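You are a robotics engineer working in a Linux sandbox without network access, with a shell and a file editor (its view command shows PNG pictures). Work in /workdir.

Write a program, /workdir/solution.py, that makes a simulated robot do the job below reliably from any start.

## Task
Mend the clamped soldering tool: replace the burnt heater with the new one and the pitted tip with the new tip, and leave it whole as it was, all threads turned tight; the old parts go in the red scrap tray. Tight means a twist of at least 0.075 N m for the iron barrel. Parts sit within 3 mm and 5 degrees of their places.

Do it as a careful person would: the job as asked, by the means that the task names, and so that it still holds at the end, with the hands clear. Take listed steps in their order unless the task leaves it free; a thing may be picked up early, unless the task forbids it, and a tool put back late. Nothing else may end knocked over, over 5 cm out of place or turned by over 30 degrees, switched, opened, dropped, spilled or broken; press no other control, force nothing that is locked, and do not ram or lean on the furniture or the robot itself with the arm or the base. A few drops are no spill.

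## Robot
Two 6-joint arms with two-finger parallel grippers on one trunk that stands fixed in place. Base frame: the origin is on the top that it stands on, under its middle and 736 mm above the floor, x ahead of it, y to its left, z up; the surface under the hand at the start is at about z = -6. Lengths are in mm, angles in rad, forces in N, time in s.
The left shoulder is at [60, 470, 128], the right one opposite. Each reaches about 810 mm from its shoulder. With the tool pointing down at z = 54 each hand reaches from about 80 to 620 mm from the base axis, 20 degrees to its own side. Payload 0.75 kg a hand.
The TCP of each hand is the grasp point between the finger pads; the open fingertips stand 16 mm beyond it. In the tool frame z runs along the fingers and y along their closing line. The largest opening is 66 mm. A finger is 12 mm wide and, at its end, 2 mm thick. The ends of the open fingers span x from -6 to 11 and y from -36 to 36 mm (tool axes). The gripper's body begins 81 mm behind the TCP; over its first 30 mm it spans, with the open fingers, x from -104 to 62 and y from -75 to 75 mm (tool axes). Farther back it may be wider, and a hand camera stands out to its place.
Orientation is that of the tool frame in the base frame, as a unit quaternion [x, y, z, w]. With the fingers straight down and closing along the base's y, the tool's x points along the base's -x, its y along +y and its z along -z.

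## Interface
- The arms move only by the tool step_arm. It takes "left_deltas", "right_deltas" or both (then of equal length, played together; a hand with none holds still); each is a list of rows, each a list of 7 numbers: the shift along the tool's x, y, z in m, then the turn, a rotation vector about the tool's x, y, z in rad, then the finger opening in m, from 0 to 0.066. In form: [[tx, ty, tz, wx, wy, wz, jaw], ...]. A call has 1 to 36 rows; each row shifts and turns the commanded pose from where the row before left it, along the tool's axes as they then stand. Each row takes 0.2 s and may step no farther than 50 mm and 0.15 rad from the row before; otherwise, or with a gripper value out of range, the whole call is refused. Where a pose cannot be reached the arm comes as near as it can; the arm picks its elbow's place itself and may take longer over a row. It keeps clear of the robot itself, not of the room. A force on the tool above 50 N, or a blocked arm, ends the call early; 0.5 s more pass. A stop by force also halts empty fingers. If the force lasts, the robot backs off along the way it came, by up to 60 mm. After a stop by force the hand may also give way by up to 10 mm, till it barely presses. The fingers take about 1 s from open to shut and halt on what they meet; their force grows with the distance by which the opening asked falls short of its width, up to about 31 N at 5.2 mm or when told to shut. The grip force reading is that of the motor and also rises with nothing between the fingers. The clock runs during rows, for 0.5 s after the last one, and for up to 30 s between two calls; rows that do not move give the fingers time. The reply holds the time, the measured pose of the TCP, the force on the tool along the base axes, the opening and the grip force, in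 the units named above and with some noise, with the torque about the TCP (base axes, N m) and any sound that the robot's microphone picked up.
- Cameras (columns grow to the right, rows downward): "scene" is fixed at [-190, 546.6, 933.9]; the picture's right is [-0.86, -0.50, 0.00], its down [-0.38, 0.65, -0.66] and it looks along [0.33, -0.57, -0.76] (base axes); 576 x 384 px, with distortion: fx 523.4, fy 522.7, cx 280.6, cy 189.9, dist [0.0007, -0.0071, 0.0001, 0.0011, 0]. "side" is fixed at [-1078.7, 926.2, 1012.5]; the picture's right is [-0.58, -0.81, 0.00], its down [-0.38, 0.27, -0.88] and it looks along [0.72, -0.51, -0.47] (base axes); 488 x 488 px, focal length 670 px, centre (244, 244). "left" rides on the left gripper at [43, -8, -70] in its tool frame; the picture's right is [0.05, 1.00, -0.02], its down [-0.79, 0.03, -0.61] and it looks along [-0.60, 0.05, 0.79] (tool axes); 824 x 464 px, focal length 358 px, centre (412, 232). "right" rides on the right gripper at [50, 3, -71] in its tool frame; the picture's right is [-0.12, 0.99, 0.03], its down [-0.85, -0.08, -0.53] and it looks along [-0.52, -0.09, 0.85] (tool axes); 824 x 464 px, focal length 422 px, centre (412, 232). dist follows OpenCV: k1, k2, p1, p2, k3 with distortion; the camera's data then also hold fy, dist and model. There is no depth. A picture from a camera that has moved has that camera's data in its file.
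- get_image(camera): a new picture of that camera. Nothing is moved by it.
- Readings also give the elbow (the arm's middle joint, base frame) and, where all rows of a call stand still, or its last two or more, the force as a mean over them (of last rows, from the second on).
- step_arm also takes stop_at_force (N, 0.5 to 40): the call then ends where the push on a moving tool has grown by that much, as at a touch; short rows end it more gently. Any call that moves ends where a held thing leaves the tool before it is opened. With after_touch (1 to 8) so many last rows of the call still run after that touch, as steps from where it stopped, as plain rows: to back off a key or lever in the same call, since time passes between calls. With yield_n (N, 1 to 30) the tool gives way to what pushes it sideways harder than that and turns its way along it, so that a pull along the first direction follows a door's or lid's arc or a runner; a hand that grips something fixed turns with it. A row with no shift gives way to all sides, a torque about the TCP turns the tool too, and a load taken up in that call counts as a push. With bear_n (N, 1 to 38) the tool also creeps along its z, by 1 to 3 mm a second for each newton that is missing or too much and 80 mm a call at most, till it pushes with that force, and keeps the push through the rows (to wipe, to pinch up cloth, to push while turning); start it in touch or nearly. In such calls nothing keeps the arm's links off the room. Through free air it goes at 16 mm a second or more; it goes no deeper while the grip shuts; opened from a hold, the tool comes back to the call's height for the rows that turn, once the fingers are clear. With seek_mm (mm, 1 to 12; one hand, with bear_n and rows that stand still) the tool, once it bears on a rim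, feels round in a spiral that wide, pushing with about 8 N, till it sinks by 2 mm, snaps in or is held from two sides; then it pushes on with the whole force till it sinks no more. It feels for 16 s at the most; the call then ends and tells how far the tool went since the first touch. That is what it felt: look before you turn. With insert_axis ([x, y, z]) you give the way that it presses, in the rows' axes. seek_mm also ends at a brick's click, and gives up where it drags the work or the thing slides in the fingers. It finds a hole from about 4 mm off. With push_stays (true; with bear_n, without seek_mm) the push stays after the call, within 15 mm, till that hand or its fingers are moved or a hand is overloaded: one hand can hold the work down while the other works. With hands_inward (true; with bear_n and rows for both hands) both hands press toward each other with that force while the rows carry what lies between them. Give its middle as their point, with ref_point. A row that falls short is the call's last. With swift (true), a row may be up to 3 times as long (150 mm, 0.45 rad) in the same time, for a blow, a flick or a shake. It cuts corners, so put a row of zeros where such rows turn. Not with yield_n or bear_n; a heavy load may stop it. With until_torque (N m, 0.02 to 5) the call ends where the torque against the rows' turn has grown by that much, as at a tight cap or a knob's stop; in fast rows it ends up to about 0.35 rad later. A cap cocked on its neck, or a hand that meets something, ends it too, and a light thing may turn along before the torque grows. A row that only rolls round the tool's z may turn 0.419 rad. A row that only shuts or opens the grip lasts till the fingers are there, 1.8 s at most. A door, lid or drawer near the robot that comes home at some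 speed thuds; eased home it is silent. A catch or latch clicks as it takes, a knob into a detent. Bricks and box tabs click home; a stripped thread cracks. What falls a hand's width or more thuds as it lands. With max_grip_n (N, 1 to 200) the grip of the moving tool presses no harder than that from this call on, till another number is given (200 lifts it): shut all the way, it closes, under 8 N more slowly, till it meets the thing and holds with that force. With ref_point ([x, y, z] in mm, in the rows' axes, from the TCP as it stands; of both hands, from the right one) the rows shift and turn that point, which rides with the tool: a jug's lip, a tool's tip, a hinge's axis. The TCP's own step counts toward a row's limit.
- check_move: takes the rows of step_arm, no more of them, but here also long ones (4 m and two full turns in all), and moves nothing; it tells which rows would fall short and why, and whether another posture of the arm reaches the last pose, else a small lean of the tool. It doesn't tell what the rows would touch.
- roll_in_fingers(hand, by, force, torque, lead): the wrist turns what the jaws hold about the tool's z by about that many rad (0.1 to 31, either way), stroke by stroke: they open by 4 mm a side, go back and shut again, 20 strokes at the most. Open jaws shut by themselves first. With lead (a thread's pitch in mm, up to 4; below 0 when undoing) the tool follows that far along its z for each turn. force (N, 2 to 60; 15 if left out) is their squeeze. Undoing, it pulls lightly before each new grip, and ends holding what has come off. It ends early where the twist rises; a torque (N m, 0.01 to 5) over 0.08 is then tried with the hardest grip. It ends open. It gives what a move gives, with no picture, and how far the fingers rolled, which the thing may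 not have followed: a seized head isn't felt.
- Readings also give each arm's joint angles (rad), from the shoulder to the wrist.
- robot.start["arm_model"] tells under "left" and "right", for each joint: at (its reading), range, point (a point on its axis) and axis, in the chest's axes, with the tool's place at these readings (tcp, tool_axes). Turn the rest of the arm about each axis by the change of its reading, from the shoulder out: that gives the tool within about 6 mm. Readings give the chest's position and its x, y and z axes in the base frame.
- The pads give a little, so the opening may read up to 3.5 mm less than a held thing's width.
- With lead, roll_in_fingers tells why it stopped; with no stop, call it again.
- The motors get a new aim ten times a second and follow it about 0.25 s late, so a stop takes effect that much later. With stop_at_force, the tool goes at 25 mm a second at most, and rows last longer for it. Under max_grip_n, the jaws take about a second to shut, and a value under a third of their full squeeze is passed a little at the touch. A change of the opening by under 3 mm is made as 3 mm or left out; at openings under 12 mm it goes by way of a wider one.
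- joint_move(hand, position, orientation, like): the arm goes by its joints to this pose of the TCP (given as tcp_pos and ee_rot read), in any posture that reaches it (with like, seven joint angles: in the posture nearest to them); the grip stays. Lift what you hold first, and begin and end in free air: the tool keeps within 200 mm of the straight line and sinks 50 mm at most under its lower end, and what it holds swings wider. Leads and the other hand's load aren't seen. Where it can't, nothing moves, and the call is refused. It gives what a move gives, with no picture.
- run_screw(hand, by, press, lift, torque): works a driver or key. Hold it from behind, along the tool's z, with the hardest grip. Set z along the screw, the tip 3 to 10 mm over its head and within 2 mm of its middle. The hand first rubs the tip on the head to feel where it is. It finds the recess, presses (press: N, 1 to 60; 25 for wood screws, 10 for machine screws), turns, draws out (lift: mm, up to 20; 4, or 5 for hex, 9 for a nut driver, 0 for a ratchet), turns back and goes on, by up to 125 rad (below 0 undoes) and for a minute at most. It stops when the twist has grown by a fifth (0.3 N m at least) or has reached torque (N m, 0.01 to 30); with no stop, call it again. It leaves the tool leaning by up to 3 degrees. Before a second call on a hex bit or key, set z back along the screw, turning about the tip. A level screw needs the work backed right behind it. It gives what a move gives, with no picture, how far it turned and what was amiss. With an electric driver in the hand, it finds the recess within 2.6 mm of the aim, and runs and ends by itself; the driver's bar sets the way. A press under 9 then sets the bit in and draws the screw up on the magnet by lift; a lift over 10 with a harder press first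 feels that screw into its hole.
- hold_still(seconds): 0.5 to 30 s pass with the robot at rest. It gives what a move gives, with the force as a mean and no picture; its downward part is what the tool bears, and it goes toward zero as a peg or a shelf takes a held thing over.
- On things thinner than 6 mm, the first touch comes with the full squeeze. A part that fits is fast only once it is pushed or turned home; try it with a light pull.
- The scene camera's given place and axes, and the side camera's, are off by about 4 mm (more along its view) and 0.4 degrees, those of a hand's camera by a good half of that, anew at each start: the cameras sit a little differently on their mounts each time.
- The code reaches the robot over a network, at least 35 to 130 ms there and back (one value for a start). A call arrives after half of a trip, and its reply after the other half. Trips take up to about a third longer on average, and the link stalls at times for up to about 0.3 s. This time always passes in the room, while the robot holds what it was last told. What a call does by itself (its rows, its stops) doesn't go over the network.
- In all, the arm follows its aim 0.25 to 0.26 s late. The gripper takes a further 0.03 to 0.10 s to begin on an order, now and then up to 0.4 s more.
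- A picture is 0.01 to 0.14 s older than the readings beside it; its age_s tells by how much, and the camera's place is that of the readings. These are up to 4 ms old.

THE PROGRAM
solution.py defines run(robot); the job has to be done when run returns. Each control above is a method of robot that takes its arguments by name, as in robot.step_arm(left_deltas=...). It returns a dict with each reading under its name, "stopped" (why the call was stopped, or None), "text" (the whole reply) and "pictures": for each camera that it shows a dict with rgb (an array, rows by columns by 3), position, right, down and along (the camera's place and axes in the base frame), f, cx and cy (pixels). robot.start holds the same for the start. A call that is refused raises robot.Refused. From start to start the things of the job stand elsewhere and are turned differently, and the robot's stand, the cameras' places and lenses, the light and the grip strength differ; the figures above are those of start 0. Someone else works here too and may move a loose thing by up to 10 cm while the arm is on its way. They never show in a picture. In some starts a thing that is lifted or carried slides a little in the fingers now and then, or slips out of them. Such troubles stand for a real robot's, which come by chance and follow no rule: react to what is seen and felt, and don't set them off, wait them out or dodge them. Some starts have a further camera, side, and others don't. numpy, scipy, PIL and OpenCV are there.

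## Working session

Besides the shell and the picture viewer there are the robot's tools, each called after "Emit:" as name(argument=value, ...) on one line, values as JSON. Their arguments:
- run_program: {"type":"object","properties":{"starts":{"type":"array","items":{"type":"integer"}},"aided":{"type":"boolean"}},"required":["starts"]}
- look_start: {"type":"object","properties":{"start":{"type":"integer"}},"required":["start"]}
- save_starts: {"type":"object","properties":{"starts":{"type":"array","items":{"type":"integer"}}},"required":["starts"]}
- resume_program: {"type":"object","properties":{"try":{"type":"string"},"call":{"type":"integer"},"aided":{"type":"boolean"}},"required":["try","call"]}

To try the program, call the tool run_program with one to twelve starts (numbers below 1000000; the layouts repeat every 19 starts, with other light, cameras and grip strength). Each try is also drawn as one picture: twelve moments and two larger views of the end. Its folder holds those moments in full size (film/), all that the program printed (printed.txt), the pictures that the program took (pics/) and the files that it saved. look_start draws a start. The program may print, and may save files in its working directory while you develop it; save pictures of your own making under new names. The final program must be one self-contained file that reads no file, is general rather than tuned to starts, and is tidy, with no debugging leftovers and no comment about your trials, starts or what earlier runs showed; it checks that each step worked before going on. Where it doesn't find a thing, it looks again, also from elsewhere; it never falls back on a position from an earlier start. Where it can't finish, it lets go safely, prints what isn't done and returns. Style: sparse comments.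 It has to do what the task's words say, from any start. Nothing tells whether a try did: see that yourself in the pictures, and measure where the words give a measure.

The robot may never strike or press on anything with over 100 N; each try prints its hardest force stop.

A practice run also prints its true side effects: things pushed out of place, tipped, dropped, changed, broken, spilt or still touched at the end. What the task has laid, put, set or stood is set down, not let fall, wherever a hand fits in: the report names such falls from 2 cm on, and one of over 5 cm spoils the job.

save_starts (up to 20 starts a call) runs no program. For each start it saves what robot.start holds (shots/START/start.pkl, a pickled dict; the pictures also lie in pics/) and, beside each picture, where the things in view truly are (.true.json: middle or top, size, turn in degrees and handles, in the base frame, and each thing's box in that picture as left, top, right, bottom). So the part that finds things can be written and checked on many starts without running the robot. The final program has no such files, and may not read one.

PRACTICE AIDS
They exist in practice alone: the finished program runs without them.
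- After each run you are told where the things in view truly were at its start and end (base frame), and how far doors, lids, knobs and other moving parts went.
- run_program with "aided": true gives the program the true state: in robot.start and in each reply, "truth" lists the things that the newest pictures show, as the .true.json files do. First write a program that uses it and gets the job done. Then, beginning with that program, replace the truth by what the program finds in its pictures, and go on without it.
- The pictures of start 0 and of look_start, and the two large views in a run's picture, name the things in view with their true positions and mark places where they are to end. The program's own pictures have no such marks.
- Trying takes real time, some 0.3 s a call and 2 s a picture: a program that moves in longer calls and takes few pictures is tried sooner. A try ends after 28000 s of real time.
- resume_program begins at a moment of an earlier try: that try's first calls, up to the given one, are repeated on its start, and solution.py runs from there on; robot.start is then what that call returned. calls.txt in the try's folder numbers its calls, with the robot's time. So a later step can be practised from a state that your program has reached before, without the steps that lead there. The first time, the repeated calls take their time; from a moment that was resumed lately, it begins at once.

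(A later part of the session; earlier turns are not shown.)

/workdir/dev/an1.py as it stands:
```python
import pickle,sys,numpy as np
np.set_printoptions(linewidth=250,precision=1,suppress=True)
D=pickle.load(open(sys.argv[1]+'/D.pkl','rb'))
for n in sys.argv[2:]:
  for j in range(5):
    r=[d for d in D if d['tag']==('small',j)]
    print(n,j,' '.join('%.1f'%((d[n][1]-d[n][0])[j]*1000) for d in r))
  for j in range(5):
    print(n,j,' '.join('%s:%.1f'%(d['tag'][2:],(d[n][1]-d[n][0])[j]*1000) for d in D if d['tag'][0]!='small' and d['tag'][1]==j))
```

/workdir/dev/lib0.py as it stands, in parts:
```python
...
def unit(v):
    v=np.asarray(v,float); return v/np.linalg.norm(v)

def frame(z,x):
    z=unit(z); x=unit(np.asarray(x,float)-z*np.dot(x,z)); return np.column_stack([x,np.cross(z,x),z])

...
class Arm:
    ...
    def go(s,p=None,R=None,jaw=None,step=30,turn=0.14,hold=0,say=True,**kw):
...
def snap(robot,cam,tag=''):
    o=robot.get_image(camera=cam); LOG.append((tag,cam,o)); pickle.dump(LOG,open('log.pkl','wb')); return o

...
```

Emit:
run_program(starts=[0,8])

```text
start 0: the program ran to its end; ended at 265 s after 201 calls; force stops 0; side effects: none; picture: runs/003_start0/film.png
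truly, at the start (base frame, mm): new tip middle [68.0, 155.0, 39.0], turned -178.0 degrees; new heater middle [109.0, 210.0, 42.0], turned -128.0 degrees; iron barrel middle [164.0, -38.0, 183.0], turned -92.0 degrees; red scrap tray top [108.0, -256.0, -2.0], turned -92.0 degrees; unplugged cord middle [247.0, -245.0, -1.0]; red scrap tray middle [108.0, -256.0, 6.0], turned -92.0 degrees; soldering iron leaflet middle [441.0, 190.0, 137.0], turned -76.0 degrees; loose mains plug middle [384.0, -443.0, 2.0], turned -65.0 degrees
truly, at the end (base frame, mm): new tip middle [68.0, 155.0, 39.0], turned -178.0 degrees; new heater middle [109.0, 210.0, 42.0], turned -128.0 degrees; iron barrel middle [164.0, -38.0, 183.0], turned -92.0 degrees; red scrap tray top [108.0, -256.0, -2.0], turned -92.0 degrees; soldering iron leaflet middle [441.0, 190.0, 137.0], turned -76.0 degrees; unplugged cord middle [247.0, -245.0, -1.0]; spares block middle [84.0, 192.0, 11.0], turned -128.0 degrees; red scrap tray middle [108.0, -256.0, 6.0], turned -92.0 degrees
right t 1.5 cmd [ 200. -150.  330.] err [-1.2 -1.5  0. ] rot [ 0.2 -0.5  0.2] f [-2.6 -6.4 -6.8] tq [ 0.17 -0.1   0.05] q [ 1.162  0.017  0.     1.204 -0.005  1.915  1.157] open 65.9 []
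left t 4.5 cmd [200. 150. 330.] err [-0.9  3.2  0.5] rot [ 0.6 -0.2  0.2] f [-2.9  7.3 -8.5] tq [-0.23 -0.05 -0.02] q [ 1.161  0.023  0.     1.196 -0.007  1.932  1.161] open 65.9 []
right t 5.8 cmd [ 230. -110.  280.] err [-3.1 -2.6  3. ] rot [ 0.2 -0.3  0. ] f [-2.3 -2.9 -0.3] tq [-0.22  0.05 -0.04] q [ 1.134  0.14   0.     1.211 -0.003  1.787  1.134] open 65.9 []
left t 7.0 cmd [230. 110. 290.] err [-3.8  2.6  0.4] rot [1.1 0.1 0.3] f [-4.6  9.1 -6.5] tq [0.2  0.15 0.05] q [ 1.138  0.162  0.     1.152 -0.007  1.845  1.14 ] open 65.9 []
{'stopped': None, 'text': 'every row is in reach', 'every row is in reach': '', 'pictures': {}}
{'stopped': None, 'text': 'right hand would fall short: row 1 (row 1: joint 5 at its end (1 is at the shoulder); short by 212.0 mm and 0.0 rad; no clear posture reaches the last pose from here)', 'right hand would fall short': 'row 1 (row 1: joint 5 at its end (1 is at the shoulder); short by 212.0 mm and 0.0 rad; no clear posture reaches the last pose from here)', 'pictures': {}}

start 8: the program ran to its end; ended at 253 s after 201 calls; force stops 0; side effects: none; picture: runs/003_start8/film.png
truly, at the start (base frame, mm): new tip middle [251.0, 127.0, 41.0], turned 136.0 degrees; new heater middle [252.0, 191.0, 43.0], turned -110.0 degrees; iron barrel middle [184.0, 27.0, 185.0], turned -89.0 degrees; pitted tip middle [184.0, 27.0, 217.0], turned -89.0 degrees; red scrap tray top [137.0, -193.0, -1.0], turned -89.0 degrees; spares block middle [233.0, 166.0, 12.0], turned -110.0 degrees; unplugged cord middle [294.0, -168.0, 0.0]; soldering iron leaflet middle [479.0, 43.0, 119.0], turned -71.0 degrees; red scrap tray middle [137.0, -193.0, 6.0], turned -89.0 degrees; loose mains plug middle [384.0, -403.0,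 3.0], turned -90.0 degrees
truly, at the end (base frame, mm): new tip middle [251.0, 127.0, 41.0], turned 136.0 degrees; new heater middle [252.0, 191.0, 43.0], turned -110.0 degrees; iron barrel middle [184.0, 27.0, 185.0], turned -89.0 degrees; pitted tip middle [184.0, 27.0, 217.0], turned -89.0 degrees; red scrap tray top [137.0, -193.0, -1.0], turned -89.0 degrees; spares block middle [233.0, 166.0, 12.0], turned -110.0 degrees; unplugged cord middle [294.0, -168.0, 0.0]; red scrap tray middle [137.0, -193.0, 6.0], turned -89.0 degrees; soldering iron leaflet middle [479.0, 43.0, 119.0], turned -71.0 degrees; loose mains plug middle [384.0, -403.0, 3.0], turned -90.0 degrees
right t 1.2 cmd [ 200. -150.  330.] err [ 3.1  3.1 -3.3] rot [-0.7  0.1  0.2] f [4.1 7.1 6.2] tq [-0.21  0.11  0.02] q [ 1.155  0.047  0.     1.178 -0.003  1.929  1.15 ] open 66.0 []
left t 2.2 cmd [200. 150. 330.] err [ 2.6 -4.  -4.8] rot [ 1.   0.3 -0.1] f [ 4.3 -7.9  6.2] tq [ 0.19  0.11 -0.02] q [1.155 0.052 0.    1.176 0.    1.932 1.154] open 66.0 []
right t 3.3 cmd [ 230. -110.  280.] err [-2.6 -2.1  6.8] rot [ 0.6 -0.5  0.2] f [-0.5 -0.2  2.9] tq [-0.19  0.05 -0.01] q [ 1.134  0.14   0.     1.197 -0.003  1.791  1.129] open 66.0 []
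left t 4.5 cmd [230. 110. 290.] err [-3.3  2.5  3.5] rot [ 0.2  0.  -0.1] f [-5.   7.9 -4.1] tq [0.22 0.13 0.02] q [ 1.134  0.157  0.     1.148 -0.002  1.841  1.133] open 66.0 []
{'stopped': None, 'text': 'every row is in reach', 'every row is in reach': '', 'pictures': {}}
{'stopped': None, 'text': 'right hand would fall short: row 1 (row 1: joint 5 at its end (1 is at the shoulder); short by 212.0 mm and 0.0 rad; no clear posture reaches the last pose from here)', 'right hand would fall short': 'row 1 (row 1: joint 5 at its end (1 is at the shoulder); short by 212.0 mm and 0.0 rad; no clear posture reaches the last pose from here)', 'pictures': {}}
```

```bash
cd /workdir; python3 dev/an1.py runs/003_start0 right left; python3 dev/an1.py runs/003_start8 right
```

```text
right 0 3.6 1.5 0.4 -1.1 -2.0 -2.2 -4.2 -2.2 0.0 2.0 4.0 3.7 3.7 2.8 2.5 3.2 3.1 4.0 4.7 2.5 3.1 4.1 4.3 4.1 1.1 -0.9 -0.4 0.4 0.3 -0.9 0.0 0.5
right 1 -4.7 -6.7 -9.5 -9.8 -11.5 -13.5 -9.3 -11.3 -6.8 -3.4 -2.6 -0.6 1.4 3.6 5.5 7.3 9.3 11.6 14.1 16.1 17.9 20.1 21.6 24.0 22.0 19.9 18.0 16.0 14.0 11.9 10.3 8.2
right 2 -1.2 -3.2 -5.2 -6.5 -8.8 -8.3 -9.9 -12.0 -10.0 -8.0 -6.0 -4.2 -0.6 1.4 2.5 0.4 0.8 2.8 -2.7 -0.7 2.0 3.5 4.2 5.7 3.7 1.7 -0.3 -2.3 -4.3 -6.3 -8.3 -6.2
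right 3 -4.6 -2.9 -4.9 -6.9 -5.2 -7.2 -6.5 -8.5 -6.5 -4.5 -2.5 -0.5 -3.0 -1.0 1.0 3.0 -1.5 0.5 -2.1 -0.1 1.9 -2.5 -0.5 1.5 -0.5 -2.5 -4.5 -2.8 -4.8 -6.8 -7.9 -9.9
right 4 -3.3 -5.3 -7.3 -4.5 -2.7 -4.6 -7.0 -10.3 -4.6 -2.6 -0.2 1.8 3.1 5.1 7.1 3.0 3.3 5.3 6.8 8.7 7.7 9.7 7.9 9.9 7.9 4.4 -0.3 -3.1 -5.1 -6.7 -8.8 -9.8
right 0 (2, -1):5.6 (2, 1):-1.5 (10, -1):8.7 (10, 1):2.4 (30, -1):9.4 (30, 1):1.5 ():1.5
right 1 (2, -1):27.9 (2, 1):-10.3 (10, -1):24.6 (10, 1):-9.5 (30, -1):30.3 (30, 1):-4.2 ():-4.2
right 2 (2, -1):-1.3 (2, 1):-14.1 (10, -1):-1.7 (10, 1):-11.3 (30, -1):9.2 (30, 1):-12.4 ():-11.7
right 3 (2, -1):-4.5 (2, 1):-5.7 (10, -1):5.8 (10, 1):-3.8 (30, -1):0.4 (30, 1):-6.4 ():-6.4
right 4 (2, -1):9.1 (2, 1):-5.0 (10, -1):15.4 (10, 1):-7.0 (30, -1):7.7 (30, 1):-6.6 ():-5.9
left 0 6.4 4.5 4.0 2.0 1.4 -0.6 -0.5 -0.7 2.5 4.5 6.5 6.4 6.9 7.6 7.9 8.4 9.1 9.9 10.7 11.2 11.8 11.4 7.9 8.4 6.3 4.2 2.4 3.0 1.0 1.4 2.1 2.5
left 1 -1.1 -3.1 -3.7 -5.7 0.3 0.5 -1.6 -3.6 -1.6 0.4 2.4 4.3 5.7 7.7 9.7 11.7 14.3 15.9 17.9 19.9 21.9 24.8 26.5 28.5 26.5 24.5 22.5 20.5 18.5 16.5 14.4 12.2
left 2 0.3 -2.2 2.8 1.2 -0.8 1.5 -0.5 0.8 2.8 4.9 4.0 5.7 4.3 7.2 5.9 6.1 4.5 6.5 3.0 5.0 1.2 3.2 5.2 7.4 5.4 0.5 -1.5 -3.5 -5.5 -3.4 -5.4 -7.4
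left 3 -12.0 -14.0 -11.4 -13.4 -15.4 -17.4 -11.0 -13.9 -11.9 -9.9 -7.9 -6.7 -4.7 -10.1 -8.1 -6.0 -4.0 -11.2 -10.2 -7.2 -5.2 -11.6 -11.4 -9.4 -11.4 -13.4 -15.4 -10.9 -12.9 -14.9 -9.6 -11.6
left 4 -1.0 -3.0 -5.0 -6.1 -0.1 0.1 -1.9 -4.8 -2.9 -0.9 1.1 3.1 2.7 2.8 4.8 6.8 8.8 1.8 2.7 4.7 6.7 8.7 3.6 2.2 0.2 -1.8 1.3 -0.7 -2.7 -4.7 -6.7 2.0
left 0 (2, -1):9.8 (2, 1):1.4 (10, -1):9.2 (10, 1):5.8 (30, -1):10.8 (30, 1):3.6 ():3.6
left 1 (2, -1):33.8 (2, 1):-11.0 (10, -1):30.5 (10, 1):-3.9 (30, -1):38.5 (30, 1):-4.7 ():-4.8
left 2 (2, -1):12.3 (2, 1):-5.1 (10, -1):8.3 (10, 1):-8.6 (30, -1):4.3 (30, 1):-9.0 ():-8.5
left 3 (2, -1):-6.6 (2, 1):-14.7 (10, -1):-7.3 (10, 1):-10.8 (30, -1):-10.8 (30, 1):-15.3 ():-15.3
left 4 (2, -1):6.8 (2, 1):-2.8 (10, -1):4.5 (10, 1):-3.1 (30, -1):10.9 (30, 1):-1.1 ():-1.3
right 0 1.7 -0.3 0.6 -1.4 -0.9 0.5 -0.5 2.0 2.0 4.0 3.4 2.0 2.4 3.4 3.3 3.2 2.1 4.1 4.0 5.1 3.6 3.7 5.8 7.8 5.8 3.8 2.8 0.8 -0.9 -2.9 -2.5 -2.4
right 1 -13.1 -15.1 -16.9 -9.6 -11.6 -13.0 -15.0 -15.8 -12.1 -10.1 -7.8 -5.3 -3.3 -1.3 0.7 2.4 5.3 7.3 8.6 10.4 13.0 14.4 16.4 18.4 16.4 14.4 12.4 11.2 9.0 7.0 4.5 2.5
right 2 0.3 -1.7 -0.9 -2.5 5.9 3.9 1.0 -0.6 1.4 3.4 5.4 6.2 4.3 6.6 8.6 7.2 9.2 4.6 6.1 7.9 9.9 11.9 10.5 13.0 4.5 2.5 0.5 1.5 0.7 -1.3 1.9 1.3
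right 3 -3.9 -5.9 -7.9 -4.3 -5.4 -7.4 -6.7 -6.9 -4.9 -2.9 -0.9 1.1 1.3 4.3 -4.7 -4.6 -2.6 -0.6 1.4 3.4 -4.6 -2.6 -0.6 1.4 -0.6 -2.6 -4.6 -5.7 -7.7 -5.1 -7.1 -10.0
right 4 -5.3 -7.3 -2.3 -1.9 -3.9 -5.9 -7.9 -9.9 -7.9 -5.9 -3.9 -1.9 0.1 -2.1 -0.1 1.5 3.5 5.4 7.8 7.6 -0.7 1.0 3.3 1.9 -0.1 -4.2 -4.1 -6.2 -8.2 -10.2 -6.2 -6.1
right 0 (2, -1):2.7 (2, 1):-0.9 (10, -1):2.5 (10, 1):-0.2 (30, -1):7.3 (30, 1):1.8 ():2.1
right 1 (2, -1):17.7 (2, 1):-15.1 (10, -1):23.2 (10, 1):-15.6 (30, -1):21.4 (30, 1):-18.1 ():-16.4
right 2 (2, -1):11.5 (2, 1):-3.7 (10, -1):15.4 (10, 1):1.6 (30, -1):9.8 (30, 1):2.3 ():2.3
right 3 (2, -1):5.6 (2, 1):-7.5 (10, -1):-2.5 (10, 1):-7.5 (30, -1):1.2 (30, 1):-8.5 ():-8.5
right 4 (2, -1):7.8 (2, 1):-4.6 (10, -1):9.7 (10, 1):-5.7 (30, -1):5.5 (30, 1):-9.6 ():-9.6
```

```bash
cd /workdir; cat >> dev/lib0.py <<'E'

def lean(az,tilt):
    d=np.array([np.cos(az),np.sin(az),0]); Z=np.array([0,0,1.])
    return frame(-np.cos(tilt)*Z+np.sin(tilt)*d,-np.cos(tilt)*d-np.sin(tilt)*Z)
def truth(o):
    return {t['name']:t for t in o['truth'] if 'centre' in t}
E
cat dev/lib0.py > solution.py; cat >> solution.py <<'E'

def run(robot):
    L=Arm(robot,'left'); R=Arm(robot,'right')
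    T=truth(robot.start)
    iron=np.array(T['iron barrel']['centre']); top=T['iron barrel']['foot_top_z'][1]+16; iron[2]=0
    Z=np.array([0,0,1.])
    for a,sg in ((L,1),(R,-1)):
        a.sh=np.array([60,470*sg,0]); a.sg=sg
        a.go([200,300*sg,330],lean(-sg*0.9,0),say=False)
    for a in (L,R):
        for j in (66,30,10,0):
            a.go(jaw=j,say=False); snap(robot,a.n,('finger',j,a.o))
        a.go(jaw=66,say=False)
        d=unit(iron-a.sh); az=np.arctan2(d[1],d[0])
        for back,z,tilt in ((120,top+60,0.5),(60,top,0.5),(30,top-30,0.5),(40,top-20,0.95),(40,top-70,0.95),(80,top-100,0.8),(120,top+60,0.5)):
            a.go(iron-d*back+Z*z,lean(az,tilt)); snap(robot,a.n,('iron',0,a.o))
        for da in (-0.5,0.5):
            dd=np.array([np.cos(az+da),np.sin(az+da),0])
            a.go(iron-dd*50+Z*(top+10),lean(az+da,0.5)); snap(robot,a.n,('iron',0,a.o))
        a.go([200,300*a.sg,330],lean(-a.sg*0.9,0),say=False)
E
cat > dev/cam.py <<'E'
import numpy as np,pickle
def ray(p,u,v):
    d=p['along']+p['right']*(u-p['cx'])/p['f']+p['down']*(v-p['cy'])/p['f']; return d/np.linalg.norm(d)
def tri(obs):
    A=0;b=0
    for p,u,v in obs:
        d=ray(p,u,v); M=np.eye(3)-np.outer(d,d); A=A+M; b=b+M@p['position']
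    return np.linalg.solve(A,b)
E
cd dev; python3 -c "
from cam import *
P=pickle.load(open('../shots/7/start.pkl','rb'))['pictures']
print(tri([(P['scene'],233,247),(P['side'],283,322)]), tri([(P['scene'],131,132),(P['side'],421,139)]))
"
```

```text
[ -8.04454307  -1.35850224 134.57850545] [-155.87524819   36.07201088  589.1312969 ]
```

Emit:
run_program(starts=[0,8,5,2], aided=true)

```text
start 0: the program ran to its end; ended at 52 s after 58 calls; force stops 0; side effects: none; picture: runs/004_start0/film.png
truly, at the start (base frame, mm): new tip middle [68.0, 155.0, 39.0], turned -178.0 degrees; new heater middle [109.0, 210.0, 42.0], turned -128.0 degrees; iron barrel middle [164.0, -38.0, 183.0], turned -92.0 degrees; red scrap tray top [108.0, -256.0, -2.0], turned -92.0 degrees; unplugged cord middle [247.0, -245.0, -1.0]; red scrap tray middle [108.0, -256.0, 6.0], turned -92.0 degrees; soldering iron leaflet middle [441.0, 190.0, 137.0], turned -76.0 degrees; loose mains plug middle [384.0, -443.0, 2.0], turned -65.0 degrees
truly, at the end (base frame, mm): new tip middle [68.0, 155.0, 39.0], turned -178.0 degrees; new heater middle [109.0, 210.0, 42.0], turned -128.0 degrees; iron barrel middle [164.0, -38.0, 183.0], turned -92.0 degrees; pitted tip middle [164.0, -38.0, 214.0], turned -92.0 degrees; red scrap tray top [108.0, -256.0, -2.0], turned -92.0 degrees; unplugged cord middle [247.0, -245.0, -1.0]; red scrap tray middle [108.0, -256.0, 6.0], turned -92.0 degrees; soldering iron leaflet middle [441.0, 190.0, 137.0], turned -76.0 degrees; spares block middle [84.0, 192.0, 11.0], turned -128.0 degrees; loose mains plug middle [384.0, -443.0, 2.0], turned -65.0 degrees
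.374 -0.03   0.     2.091 -0.073  0.133  0.063] open 65.9 []
left t 20.0 cmd [148.   40.4 139. ] err [  0.6  -1.3 -10.6] rot [ 1.3 -0.3  0.1] f [ 2.7 -7.7 -2. ] tq [-0.2  -0.02 -0.01] q [ 1.372 -0.045  0.     2.178 -0.042  0.232  0.035] open 65.9 []
left t 22.0 cmd [139.9  79.6 299. ] err [ -0.3  -0.1 -11.5] rot [ 1.5 -0.3  0. ] f [-0.9  4.  -4.7] tq [-0.15 -0.03  0.03] q [ 1.377 -0.168  0.     1.634 -0.016  1.199  0.009] open 65.9 []
left t 23.5 cmd [178.7   9.8 249. ] err [-2.   2.7 -5.1] rot [ 1.  -0.7  0.2] f [-3.9  9.2 -5.3] tq [-0.17 -0.1   0.07] q [ 1.203  0.122  0.     1.442  0.304  1.203 -0.721] open 65.9 []
left t 26.0 cmd [1.317e+02 2.000e-01 2.490e+02] err [ 0.5  3.  -5.6] rot [ 0.7 -0.4 -0. ] f [ 0.7  9.6 -5.4] tq [-0.2   0.05 -0.07] q [ 1.548  0.122  0.     1.445 -0.335  1.203  0.737] open 65.9 []
right t 37.1 cmd [ 135.9 -154.7  299. ] err [ 1.8 -0.8  3.8] rot [ 0.2 -0.3 -0.5] f [1.3 1.6 2.5] tq [-0.17  0.1  -0.02] q [ 1.333 -0.421  0.     1.819 -0.009  1.239  0.007] open 65.9 []
right t 38.5 cmd [150.  -96.3 239. ] err [ 0.7 -1.7  6.2] rot [ 0.5 -0.7 -0.1] f [0.4 0.4 3.3] tq [-0.21  0.07  0.02] q [ 1.337 -0.244  0.     1.864 -0.012  1.011  0.005] open 65.9 []
right t 39.6 cmd [157.  -67.2 209. ] err [ 0.9 -3.2  0.8] rot [-0.  -0.5 -0.2] f [-1.3 -4.8 -1.1] tq [-0.24  0.08 -0.02] q [ 1.335 -0.133  0.     1.864 -0.012  0.909  0.005] open 65.9 []
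right t 41.2 cmd [154.6 -76.9 219. ] err [ 1.6  2.3 -5. ] rot [-1.4 -0.1 -0.3] f [1.3 6.8 2.3] tq [-0.2   0.05  0.  ] q [ 1.337 -0.316  0.     2.218 -0.037  0.312  0.033] open 65.9 []
right t 42.4 cmd [154.6 -76.9 169. ] err [1.7 0.9 5.9] rot [ 0.2 -0.6 -0.4] f [-0.4  0.9  4.1] tq [-0.21  0.05 -0.02] q [ 1.337 -0.265  0.     2.334 -0.112  0.119  0.11 ] open 65.9 []
right t 43.6 cmd [ 145.3 -115.8  139. ] err [ 2.   2.6 -2.5] rot [-0.3 -0.1  0. ] f [ 0.6  6.7 -1.9] tq [ 0.22 -0.07  0.  ] q [ 1.33  -0.298  0.     2.417  0.     0.229 -0.005] open 65.9 []
right t 45.6 cmd [ 135.9 -154.7  299. ] err [-0.2 -1.2 -2.3] rot [ 0.4 -0.5  0. ] f [-0.4 -3.5 -4.8] tq [ 0.16 -0.03  0.  ] q [ 1.339 -0.429  0.     1.847 -0.009  1.216  0.003] open 65.9 []
right t 47.1 cmd [130.4 -75.  249. ] err [-1.9 -3.1  0.6] rot [ 0.2 -0.3 -0. ] f [ 1.  -7.3 -4.6] tq [0.19 0.08 0.06] q [ 1.56  -0.129  0.     1.73  -0.356  1.173  0.803] open 65.9 []
right t 49.5 cmd [177.  -86.3 249. ] err [-0.8 -0.8  1.4] rot [ 0.  -0.8 -0.3] f [-3.2 -5.  -3.8] tq [ 0.1  -0.12 -0.06] q [ 1.126 -0.126  0.     1.721  0.333  1.168 -0.78 ] open 65.9 []

start 8: the program ran to its end; ended at 49 s after 58 calls; force stops 0; side effects: none; picture: runs/004_start8/film.png
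truly, at the start (base frame, mm): new tip middle [251.0, 127.0, 41.0], turned 136.0 degrees; new heater middle [252.0, 191.0, 43.0], turned -110.0 degrees; iron barrel middle [184.0, 27.0, 185.0], turned -89.0 degrees; pitted tip middle [184.0, 27.0, 217.0], turned -89.0 degrees; red scrap tray top [137.0, -193.0, -1.0], turned -89.0 degrees; spares block middle [233.0, 166.0, 12.0], turned -110.0 degrees; unplugged cord middle [294.0, -168.0, 0.0]; soldering iron leaflet middle [479.0, 43.0, 119.0], turned -71.0 degrees; red scrap tray middle [137.0, -193.0, 6.0], turned -89.0 degrees; loose mains plug middle [384.0, -403.0, 3.0], turned -90.0 degrees
truly, at the end (base frame, mm): new tip middle [251.0, 127.0, 41.0], turned 136.0 degrees; new heater middle [252.0, 191.0, 43.0], turned -110.0 degrees; iron barrel middle [184.0, 27.0, 185.0], turned -89.0 degrees; pitted tip middle [184.0, 27.0, 217.0], turned -89.0 degrees; red scrap tray top [137.0, -193.0, -1.0], turned -89.0 degrees; spares block middle [233.0, 166.0, 12.0], turned -110.0 degrees; red scrap tray middle [137.0, -193.0, 6.0], turned -89.0 degrees; unplugged cord middle [294.0, -168.0, 0.0]; loose mains plug middle [384.0, -403.0, 3.0], turned -90.0 degrees
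-0.222  0.     2.283 -0.065  0.122  0.058] open 65.5 []
left t 18.0 cmd [162.4 104.  141. ] err [ 0.7 -3.6 -2.5] rot [ 0.1 -0.4  0.4] f [ 2.8 -6.  -2.1] tq [-0.18 -0.01 -0.01] q [ 1.307 -0.248  0.     2.365 -0.063  0.225  0.066] open 65.5 []
left t 19.8 cmd [151.7 142.6 301. ] err [-0.8  0.8 -2.8] rot [-0.1 -0.3  0.1] f [-1.7  3.1 -4.6] tq [-0.16 -0.07  0.01] q [ 1.304 -0.374  0.     1.796 -0.007  1.216  0.005] open 65.5 []
left t 21.3 cmd [195.3  75.7 251. ] err [-1.   1.9  0.9] rot [-0.3 -0.5  0.5] f [-3.8  5.3 -4.9] tq [-0.14 -0.12  0.07] q [ 1.094 -0.08   0.     1.667  0.333  1.173 -0.768] open 65.5 []
left t 23.5 cmd [149.1  62.8 251. ] err [-0.9  1.9  1.9] rot [-0.3 -0.4 -0.3] f [-0.3  8.2 -4.1] tq [-0.18  0.03 -0.07] q [ 1.51  -0.079  0.     1.663 -0.349  1.178  0.78 ] open 65.5 []
right t 34.4 cmd [155.  -89.4 301. ] err [-1.5 -6.   2.8] rot [-0.2 -0.1 -0.3] f [-0.9 -5.5 -3. ] tq [-0.2   0.11  0.02] q [ 1.33  -0.215  0.     1.634 -0.009  1.227  0.009] open 66.0 []
right t 35.6 cmd [169.5 -31.2 241. ] err [-1.7 -4.3  3.2] rot [-0.3 -0.2 -0.1] f [-1.3 -6.5 -3.1] tq [-0.19  0.08 -0.01] q [ 1.332 -0.023  0.     1.625 -0.01   1.044  0.007] open 66.0 []
right t 36.7 cmd [176.7  -2.1 211. ] err [-1.9 -4.1  3.1] rot [-0.3 -0.2 -0.1] f [-2.8 -7.  -2.2] tq [-0.22  0.05 -0.01] q [ 1.332  0.086  0.     1.593 -0.01   0.969  0.007] open 66.0 []
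right t 38.1 cmd [174.3 -11.8 221. ] err [-0.4  2.1 -7.3] rot [-1.5 -0.1  0.4] f [0.9 8.3 1.4] tq [-0.14 -0.02  0.01] q [ 1.328 -0.094  0.     1.998 -0.005  0.311 -0.003] open 66.0 []
right t 39.4 cmd [174.3 -11.8 171. ] err [0.2 0.  8.3] rot [ 0.6 -0.6  0.3] f [0.  0.5 4.8] tq [-0.2   0.03  0.01] q [ 1.325 -0.059  0.     2.105  0.021  0.134 -0.031] open 66.0 []
right t 40.5 cmd [164.6 -50.6 141. ] err [ 2.6  2.3 -4. ] rot [-0.3 -0.5  0.3] f [ 1.2  7.3 -2.2] tq [ 0.19 -0.04  0.02] q [ 1.321e+00 -7.900e-02  0.000e+00  2.192e+00 -2.000e-03  2.340e-01
 -1.200e-02] open 66.0 []
right t 42.3 cmd [155.  -89.4 301. ] err [-0.1 -2.6 -4.6] rot [-0.3 -0.6  0.2] f [-0.7 -3.1 -4.1] tq [ 0.13 -0.1   0.01] q [ 1.33  -0.206  0.     1.649 -0.01   1.201  0.   ] open 66.0 []
right t 43.8 cmd [150.1  -9.8 251. ] err [-0.2 -2.8  1.4] rot [ 0.2 -0.3  0.2] f [-0.4 -6.5 -3.9] tq [0.18 0.07 0.05] q [ 1.508  0.093  0.     1.459 -0.333  1.204  0.738] open 66.0 []
right t 46.0 cmd [196.6 -21.4 251. ] err [-1.  -2.6  2.3] rot [ 0.3 -0.8 -0.3] f [-3.  -7.  -4.8] tq [ 0.15 -0.12 -0.03] q [ 1.152  0.087  0.     1.461  0.316  1.196 -0.731] open 66.0 []

start 5: the program ran to its end; ended at 49 s after 58 calls; force stops 0; side effects: none; picture: runs/004_start5/film.png
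truly, at the start (base frame, mm): new tip middle [87.0, 174.0, 33.0], turned -120.0 degrees; new heater middle [93.0, 215.0, 36.0], turned -80.0 degrees; iron barrel middle [163.0, 8.0, 165.0], turned -84.0 degrees; red scrap tray top [136.0, -216.0, -4.0], turned -84.0 degrees; soldering iron leaflet middle [381.0, 142.0, 128.0], turned -81.0 degrees; unplugged cord middle [276.0, -187.0, -3.0]; red scrap tray middle [136.0, -216.0, 3.0], turned -84.0 degrees; spares block middle [90.0, 187.0, 8.0], turned -80.0 degrees; loose mains plug middle [427.0, -380.0, 0.0], turned -67.0 degrees
truly, at the end (base frame, mm): new tip middle [87.0, 174.0, 33.0], turned -120.0 degrees; new heater middle [93.0, 215.0, 36.0], turned -80.0 degrees; iron barrel middle [163.0, 8.0, 165.0], turned -84.0 degrees; pitted tip middle [163.0, 8.0, 193.0], turned -84.0 degrees; red scrap tray top [136.0, -216.0, -4.0], turned -84.0 degrees; soldering iron leaflet middle [381.0, 142.0, 128.0], turned -81.0 degrees; red scrap tray middle [136.0, -216.0, 3.0], turned -84.0 degrees; unplugged cord middle [276.0, -187.0, -3.0]; spares block middle [90.0, 187.0, 8.0], turned -80.0 degrees; loose mains plug middle [427.0, -380.0, 0.0], turned -67.0 degrees
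  0.     2.274 -0.134  0.037  0.131] open 66.0 []
left t 18.3 cmd [145.6  86.1 117. ] err [ 2.1 -2.4 -2.5] rot [ 0.4 -0.6  0.2] f [ 2.1 -8.8 -2.7] tq [-0.2   0.01  0.02] q [ 1.353 -0.154  0.     2.363 -0.077  0.136  0.07 ] open 66.0 []
left t 20.1 cmd [136.9 125.1 277. ] err [  0.1   1.2 -10.6] rot [ 0.9 -0.3  0. ] f [ 0.7 -1.3 -4.4] tq [-0.12  0.04 -0.04] q [ 1.356 -0.328  0.     1.861 -0.012  1.126  0.003] open 66.0 []
left t 21.6 cmd [176.8  56.  227. ] err [-1.2  4.1  0.8] rot [-0.1 -0.6  0.1] f [-3.6  6.2 -4.4] tq [-0.12 -0.1   0.06] q [ 1.157 -0.038  0.     1.698  0.337  1.101 -0.791] open 66.0 []
left t 23.8 cmd [130.1  45.6 227. ] err [0.  3.7 1.3] rot [-0.3 -0.5 -0.3] f [-0.2  7.6 -4.1] tq [-0.17  0.01 -0.07] q [ 1.553 -0.037  0.     1.698 -0.36   1.105  0.799] open 66.0 []
right t 35.1 cmd [ 137.7 -109.3  277. ] err [ 0.9 -5.2  6.8] rot [ 0.5 -0.2 -0.3] f [0.4 0.  3.4] tq [-0.18  0.07 -0.01] q [ 1.354 -0.3    0.     1.785 -0.003  1.15   0.   ] open 65.3 []
right t 36.3 cmd [150.4 -50.7 217. ] err [-1.7 -4.5  2.7] rot [-0.3 -0.2  0.1] f [-0.9 -5.6 -2.6] tq [-0.21  0.07  0.  ] q [ 1.361 -0.093  0.     1.787 -0.005  0.951  0.002] open 65.3 []
right t 37.4 cmd [156.7 -21.3 187. ] err [-2.1 -4.1  3.2] rot [-0.3 -0.2  0.1] f [-1.3 -6.6 -1.8] tq [-0.19  0.13  0.05] q [ 1.363  0.021  0.     1.754 -0.007  0.873  0.003] open 65.3 []
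right t 38.8 cmd [154.6 -31.1 197. ] err [-0.7  1.6 -7. ] rot [-1.5 -0.   0.3] f [1.9 6.9 0.1] tq [-0.15  0.07  0.  ] q [ 1.361e+00 -1.400e-01  0.000e+00  2.131e+00 -5.000e-03  2.270e-01
 -2.000e-03] open 65.3 []
right t 39.8 cmd [154.6 -31.1 147. ] err [-2.1  0.3  8.9] rot [ 0.4 -0.3  0.3] f [-1.   0.3  3.8] tq [-0.19  0.08 -0.02] q [ 1.363 -0.089  0.     2.229 -0.019  0.044  0.014] open 65.3 []
right t 40.8 cmd [146.1 -70.2 117. ] err [ 1.5  2.7 -5. ] rot [-0.3 -0.3 -0.2] f [ 2.9  6.5 -3.9] tq [0.21 0.01 0.  ] q [ 1.361 -0.098  0.     2.316 -0.068  0.131  0.066] open 65.3 []
right t 42.7 cmd [ 137.7 -109.3  277. ] err [-0.3 -0.5 -7.8] rot [-0.7 -0.   0.1] f [ 0.2  0.4 -4.1] tq [ 0.16 -0.13 -0.03] q [ 1.361 -0.278  0.     1.805 -0.003  1.126  0.002] open 65.3 []
right t 44.1 cmd [130.3 -29.8 227. ] err [-1.5 -5.   2.2] rot [ 0.3 -0.4  0.4] f [ 0.4 -7.1 -3.1] tq [0.17 0.03 0.1 ] q [ 1.555  0.009  0.     1.641 -0.354  1.112  0.785] open 65.3 []
right t 46.3 cmd [177.2 -39.9 227. ] err [-1.2 -2.   3.4] rot [ 0.2 -0.6 -0. ] f [-2.8 -5.9 -2.7] tq [ 0.16 -0.12 -0.09] q [ 1.173  0.016  0.     1.625  0.333  1.115 -0.777] open 65.3 []

start 2: the program ran to its end; ended at 49 s after 58 calls; force stops 0; side effects: none; picture: runs/004_start2/film.png
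truly, at the start (base frame, mm): new tip middle [-5.0, 243.0, 45.0], turned 52.0 degrees; new heater middle [-3.0, 288.0, 47.0], turned -114.0 degrees; iron barrel middle [58.0, 51.0, 189.0], turned -91.0 degrees; red scrap tray top [7.0, -169.0, 3.0], turned -91.0 degrees; soldering iron leaflet middle [338.0, 260.0, 123.0], turned -68.0 degrees; loose mains plug middle [253.0, -387.0, 7.0], turned -89.0 degrees
truly, at the end (base frame, mm): new tip middle [-5.0, 243.0, 45.0], turned 52.0 degrees; new heater middle [-3.0, 288.0, 47.0], turned -114.0 degrees; iron barrel middle [58.0, 51.0, 189.0], turned -91.0 degrees; pitted tip middle [58.0, 51.0, 220.0], turned -91.0 degrees; red scrap tray top [7.0, -169.0, 3.0], turned -91.0 degrees; soldering iron leaflet middle [338.0, 260.0, 123.0], turned -68.0 degrees; loose mains plug middle [253.0, -387.0, 7.0], turned -89.0 degrees; unplugged cord middle [155.0, -156.0, 4.0]; spares block middle [-23.0, 264.0, 16.0], turned -114.0 degrees; red scrap tray middle [7.0, -169.0, 9.0], turned -91.0 degrees
01] q [ 1.578 -0.365  0.     2.409 -0.065  0.15   0.054] open 65.9 []
left t 17.8 cmd [ 58.4 131.  144. ] err [ 1.8 -2.1 -5. ] rot [ 0.6 -0.7  0.3] f [ 1.5 -7.1 -1.5] tq [-0.19  0.02  0.01] q [ 1.58  -0.4    0.     2.485 -0.063  0.267  0.058] open 65.9 []
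left t 19.6 cmd [ 58.6 171.  304. ] err [-1.1  0.6 -4.4] rot [-0.1 -0.7 -0.1] f [ 0.6  4.5 -4.9] tq [-0.12  0.04 -0.02] q [ 1.592 -0.503  0.     1.888 -0.019  1.257  0.012] open 65.9 []
left t 21.0 cmd [ 82.2  94.8 254. ] err [-0.9  3.6 -3.1] rot [ 0.5 -0.8  0.4] f [-1.9  5.  -3.7] tq [ 0.   -0.09  0.03] q [ 1.351 -0.209  0.     1.801  0.332  1.187 -0.789] open 65.9 []
left t 23.2 cmd [ 34.2  95.  254. ] err [-0.4  1.8 -3.4] rot [ 0.3 -0.7 -0.3] f [ 2.5  6.7 -3.4] tq [-0.1   0.09 -0.04] q [ 1.819 -0.199  0.     1.798 -0.365  1.19   0.81 ] open 65.9 []
right t 34.3 cmd [ 58.5 -69.  304. ] err [-0.3 -4.2 -5.1] rot [-1.4 -0.5 -0.5] f [-0.3 -5.8 -4.5] tq [-0.24  0.04  0.  ] q [ 1.585 -0.169  0.     1.597 -0.017  1.237  0.017] open 65.9 []
right t 35.5 cmd [ 58.2  -9.  244. ] err [-0.  -5.7 -5.4] rot [-1.3 -0.9 -0.1] f [-0.8 -7.4 -3.4] tq [-0.25 -0.01 -0.02] q [ 1.581  0.014  0.     1.593 -0.019  1.058  0.01 ] open 65.9 []
right t 36.5 cmd [ 58.1  21.  214. ] err [ 0.1 -3.6 -6.7] rot [-1.3 -0.9 -0.1] f [ 0.5 -7.5 -2.1] tq [-0.24  0.   -0.04] q [ 1.581  0.129  0.     1.552 -0.019  0.984  0.01 ] open 65.9 []
right t 38.0 cmd [ 58.2  11.  224. ] err [ -0.2   1.8 -16.1] rot [-2.6 -0.7  0.4] f [-1.1  9.   1.4] tq [-0.17 -0.01  0.  ] q [ 1.576 -0.056  0.     1.963 -0.01   0.328 -0.002] open 65.9 []
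right t 39.0 cmd [ 58.2  11.  174. ] err [ 0.8 -1.8  0.7] rot [-0.7 -0.7  0.2] f [0.1 0.7 3.2] tq [-0.21  0.04 -0.02] q [ 1.574 -0.028  0.     2.072 -0.019  0.161  0.007] open 65.9 []
right t 40.0 cmd [ 58.3 -29.  144. ] err [  1.1  -0.6 -11.6] rot [-1.3 -0.5 -0.3] f [ 0.   7.4 -2.8] tq [ 0.21  0.05 -0.05] q [ 1.578 -0.051  0.     2.169 -0.052  0.246  0.051] open 65.9 []
right t 41.9 cmd [ 58.5 -69.  304. ] err [  0.    0.1 -11.1] rot [-1.1 -0.5  0.1] f [-0.2 -3.9 -3.7] tq [ 0.16  0.   -0.01] q [ 1.578 -0.161  0.     1.609 -0.009  1.211  0.   ] open 65.9 []
right t 43.3 cmd [ 34.2   7.  254. ] err [ 2.4 -6.6 -3. ] rot [-0.9 -0.5  1.5] f [ 1.2 -8.9 -5.6] tq [0.18 0.09 0.07] q [ 1.745  0.115  0.     1.428 -0.318  1.22   0.691] open 65.9 []
right t 45.6 cmd [ 82.1   7.2 254. ] err [ 1.6 -4.6 -3.2] rot [-0.6 -0.7  1.4] f [-1.4 -8.  -4.4] tq [ 0.2  -0.06 -0.11] q [ 1.395  0.131  0.     1.407  0.321  1.236 -0.756] open 65.9 []
```

```bash
cd /workdir; ls runs/004_start0/pics/*.png | xargs -n1 basename | tr '\n' ' '; cat > dev/logm.py <<'E'
import pickle,sys,numpy as np
from PIL import Image
# logm.py out cols scale run:idx ...
out,cols,sc=sys.argv[1],int(sys.argv[2]),float(sys.argv[3]); ims=[];C={}
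for a in sys.argv[4:]:
    r,i=a.split(':')
    if r not in C: C[r]=pickle.load(open(f'/workdir/runs/{r}/log.pkl','rb'))
    tag,cam,o=C[r][int(i)]; im=Image.fromarray(o['pictures'][cam]['rgb']); ims.append(im.resize((int(im.width*sc),int(im.height*sc)),Image.BICUBIC))
w=max(i.width for i in ims); h=max(i.height for i in ims)
W=Image.new('RGB',(w*cols,h*((len(ims)+cols-1)//cols)))
for i,im in enumerate(ims): W.paste(im,(w*(i%cols),h*(i//cols)))
W.save(out)
E
python3 dev/logm.py dev/m0.png 2 1 004_start0:1 004_start0:3 004_start0:6 004_start0:8 004_start5:19 004_start8:5
```

```text
000_left.png 000_right.png 000_scene.png 000_side.png 005_left.png 007_left.png 009_left.png 011_left.png 015_left.png 017_left.png 019_left.png 022_left.png 024_left.png 026_left.png 028_left.png 031_left.png 033_left.png 037_right.png 039_right.png 041_right.png 043_right.png 047_right.png 049_right.png 051_right.png 054_right.png 056_right.png 058_right.png 060_right.png 063_right.png 065_right.png 
```

View /workdir/dev/m0.png

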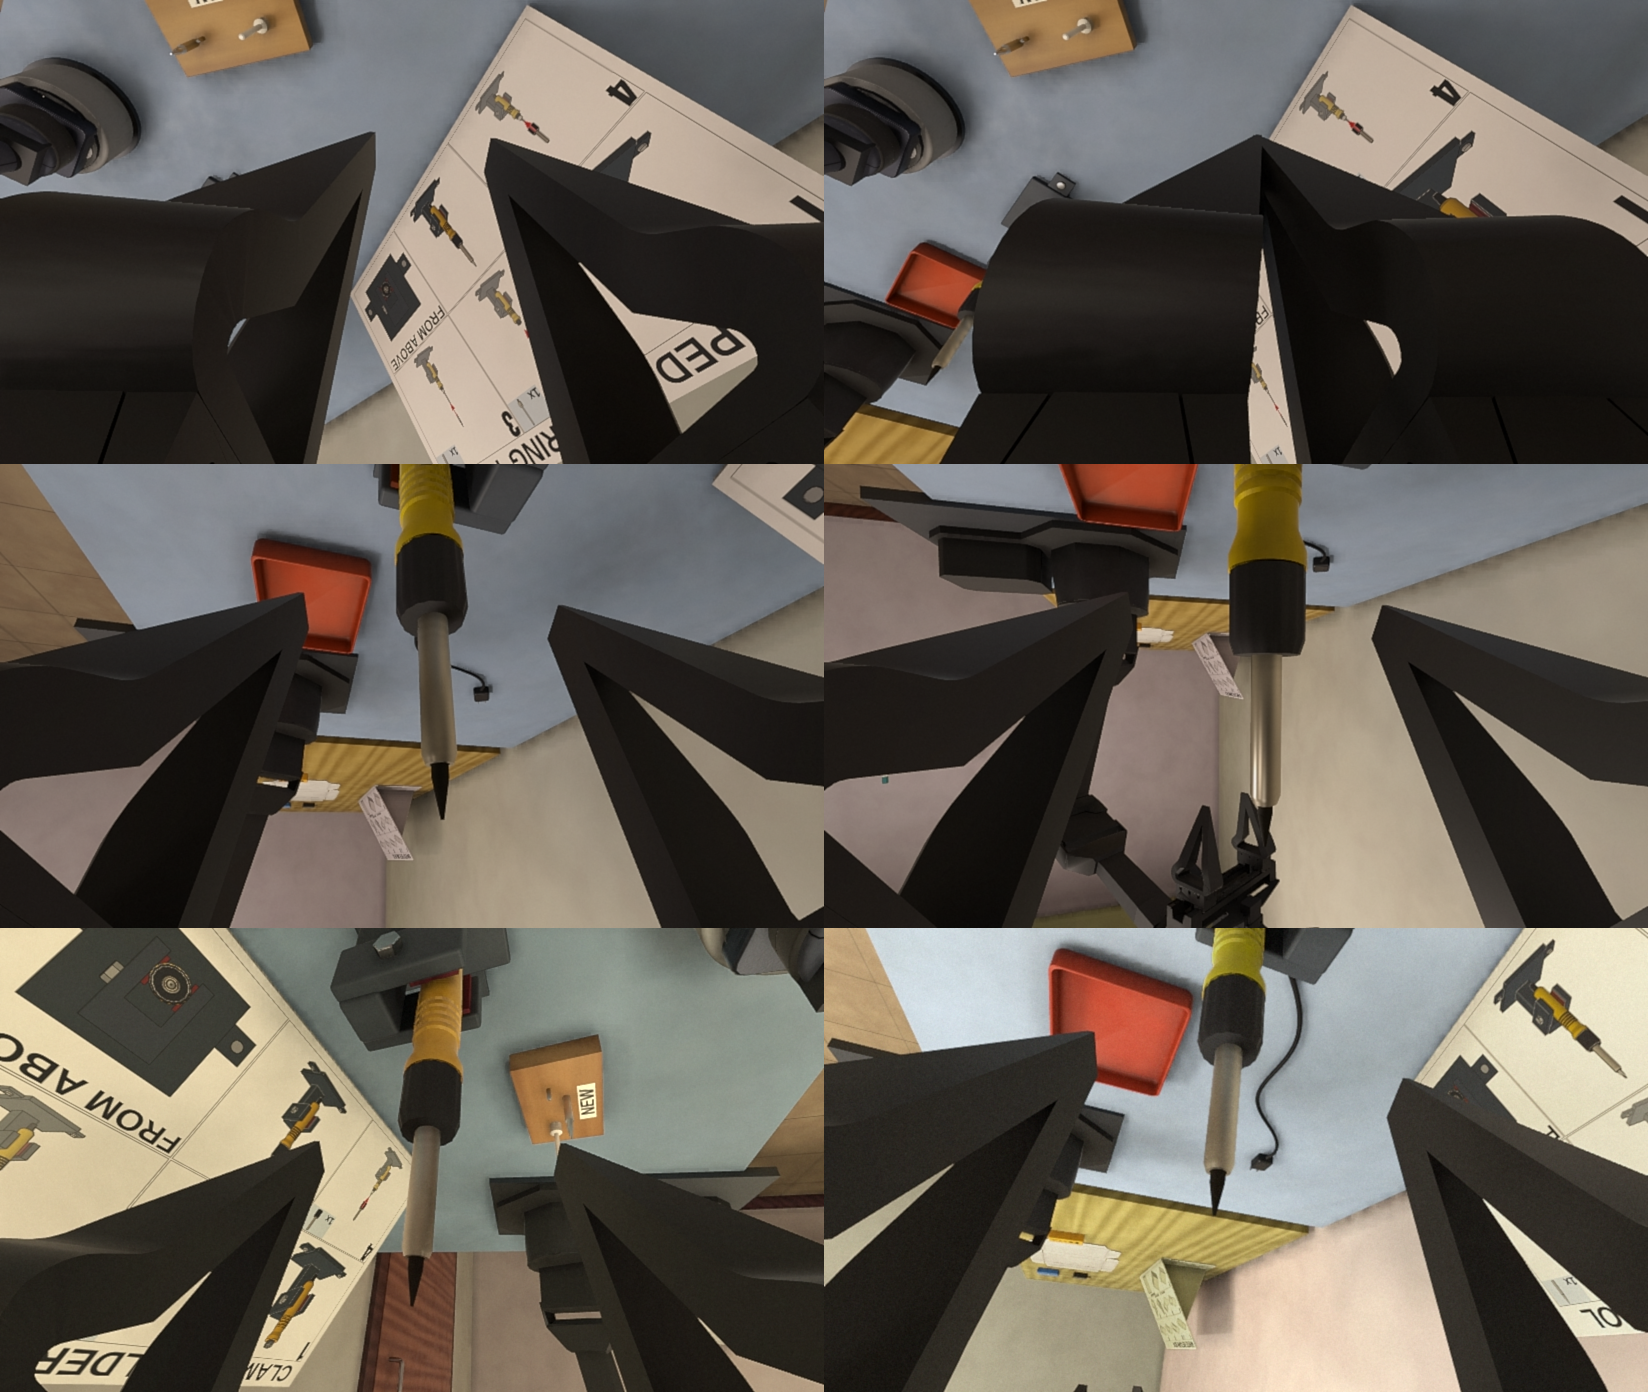

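```bash
cd /workdir; cat > dev/rect.py <<'E'
import numpy as np,cv2,pickle
def rectify(pic,o,a,h0,h1,w=20,k=8,gamma=0.6):
    """plane through the axis (o, a: camera frame), facing the camera; top of the output = h1"""
    a=a/np.linalg.norm(a); e=np.cross(a,o); e/=np.linalg.norm(e); e=-e
    H,X=np.meshgrid(np.arange(h1,h0,-1/k),np.arange(-w,w,1/k),indexing='ij')
    P=o+H[...,None]*a+X[...,None]*e
    u=(pic['f']*P[...,0]/P[...,2]+pic['cx']-.5).astype('f4'); v=(pic['f']*P[...,1]/P[...,2]+pic['cy']-.5).astype('f4')
    im=cv2.remap(pic['rgb'],u,v,cv2.INTER_CUBIC); im=(255*(im/255.)**gamma).astype('u1')
    for h in range(int(np.ceil(h0)),int(h1)):
        y=int((h1-h)*k); cv2.line(im,(0,y),(14 if h%5==0 else 5,y),(0,255,0),1)
        if h%10==0: cv2.putText(im,str(h),(16,y+4),0,0.4,(0,255,0))
    for x in range(-int(w),int(w)):
        X=int((x+w)*k); cv2.line(im,(X,0),(X,14 if x%5==0 else 5),(0,255,0),1)
    return im
E
cd dev; cat > t1.py <<'E'
from rect import *
from PIL import Image
L=pickle.load(open('../runs/004_start0/log.pkl','rb'))
tag,cam,o=L[8]; p=o['pictures'][cam]
print([(t['name'],t.get('box')) for t in o['truth']])
Rc=np.array([p['right'],p['down'],p['along']])
print(Rc@(np.array([164,-38,144])-p['position']),Rc[:,2])
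ims=[]
for i in (7,8,9,20,21,22):
    tag,cam,o=L[i]; p=o['pictures'][cam]
    b=[t['box'] for t in o['truth'] if t['name']=='iron barrel'][0]; c=(b[0]+b[2])//2
    im=p['rgb'][::-1,c+55:c-55:-1]; im=(255*(im/255.)**.6).astype('u1')
    ims.append(cv2.resize(im,None,fx=2.5,fy=2.5,interpolation=cv2.INTER_CUBIC))
Image.fromarray(np.hstack(ims)).save('m0.png')
E
python3 t1.py
```

```text
[('new tip', None), ('new heater', None), ('iron barrel', None), ('pitted tip', None), ('red scrap tray', None), ('spares block', None), ('red scrap tray', None), ('unplugged cord', None), ('soldering iron leaflet', None), ('loose mains plug', None)]
[  2.92831 -35.63979 124.07398] [-0.0169  0.9994  0.0271]Traceback (most recent call last):
  File "/workdir/dev/t1.py", line 11, in <module>
    b=[t['box'] for t in o['truth'] if t['name']=='iron barrel'][0]; c=(b[0]+b[2])//2
       ~^^^^^^^
KeyError: 'box'
```

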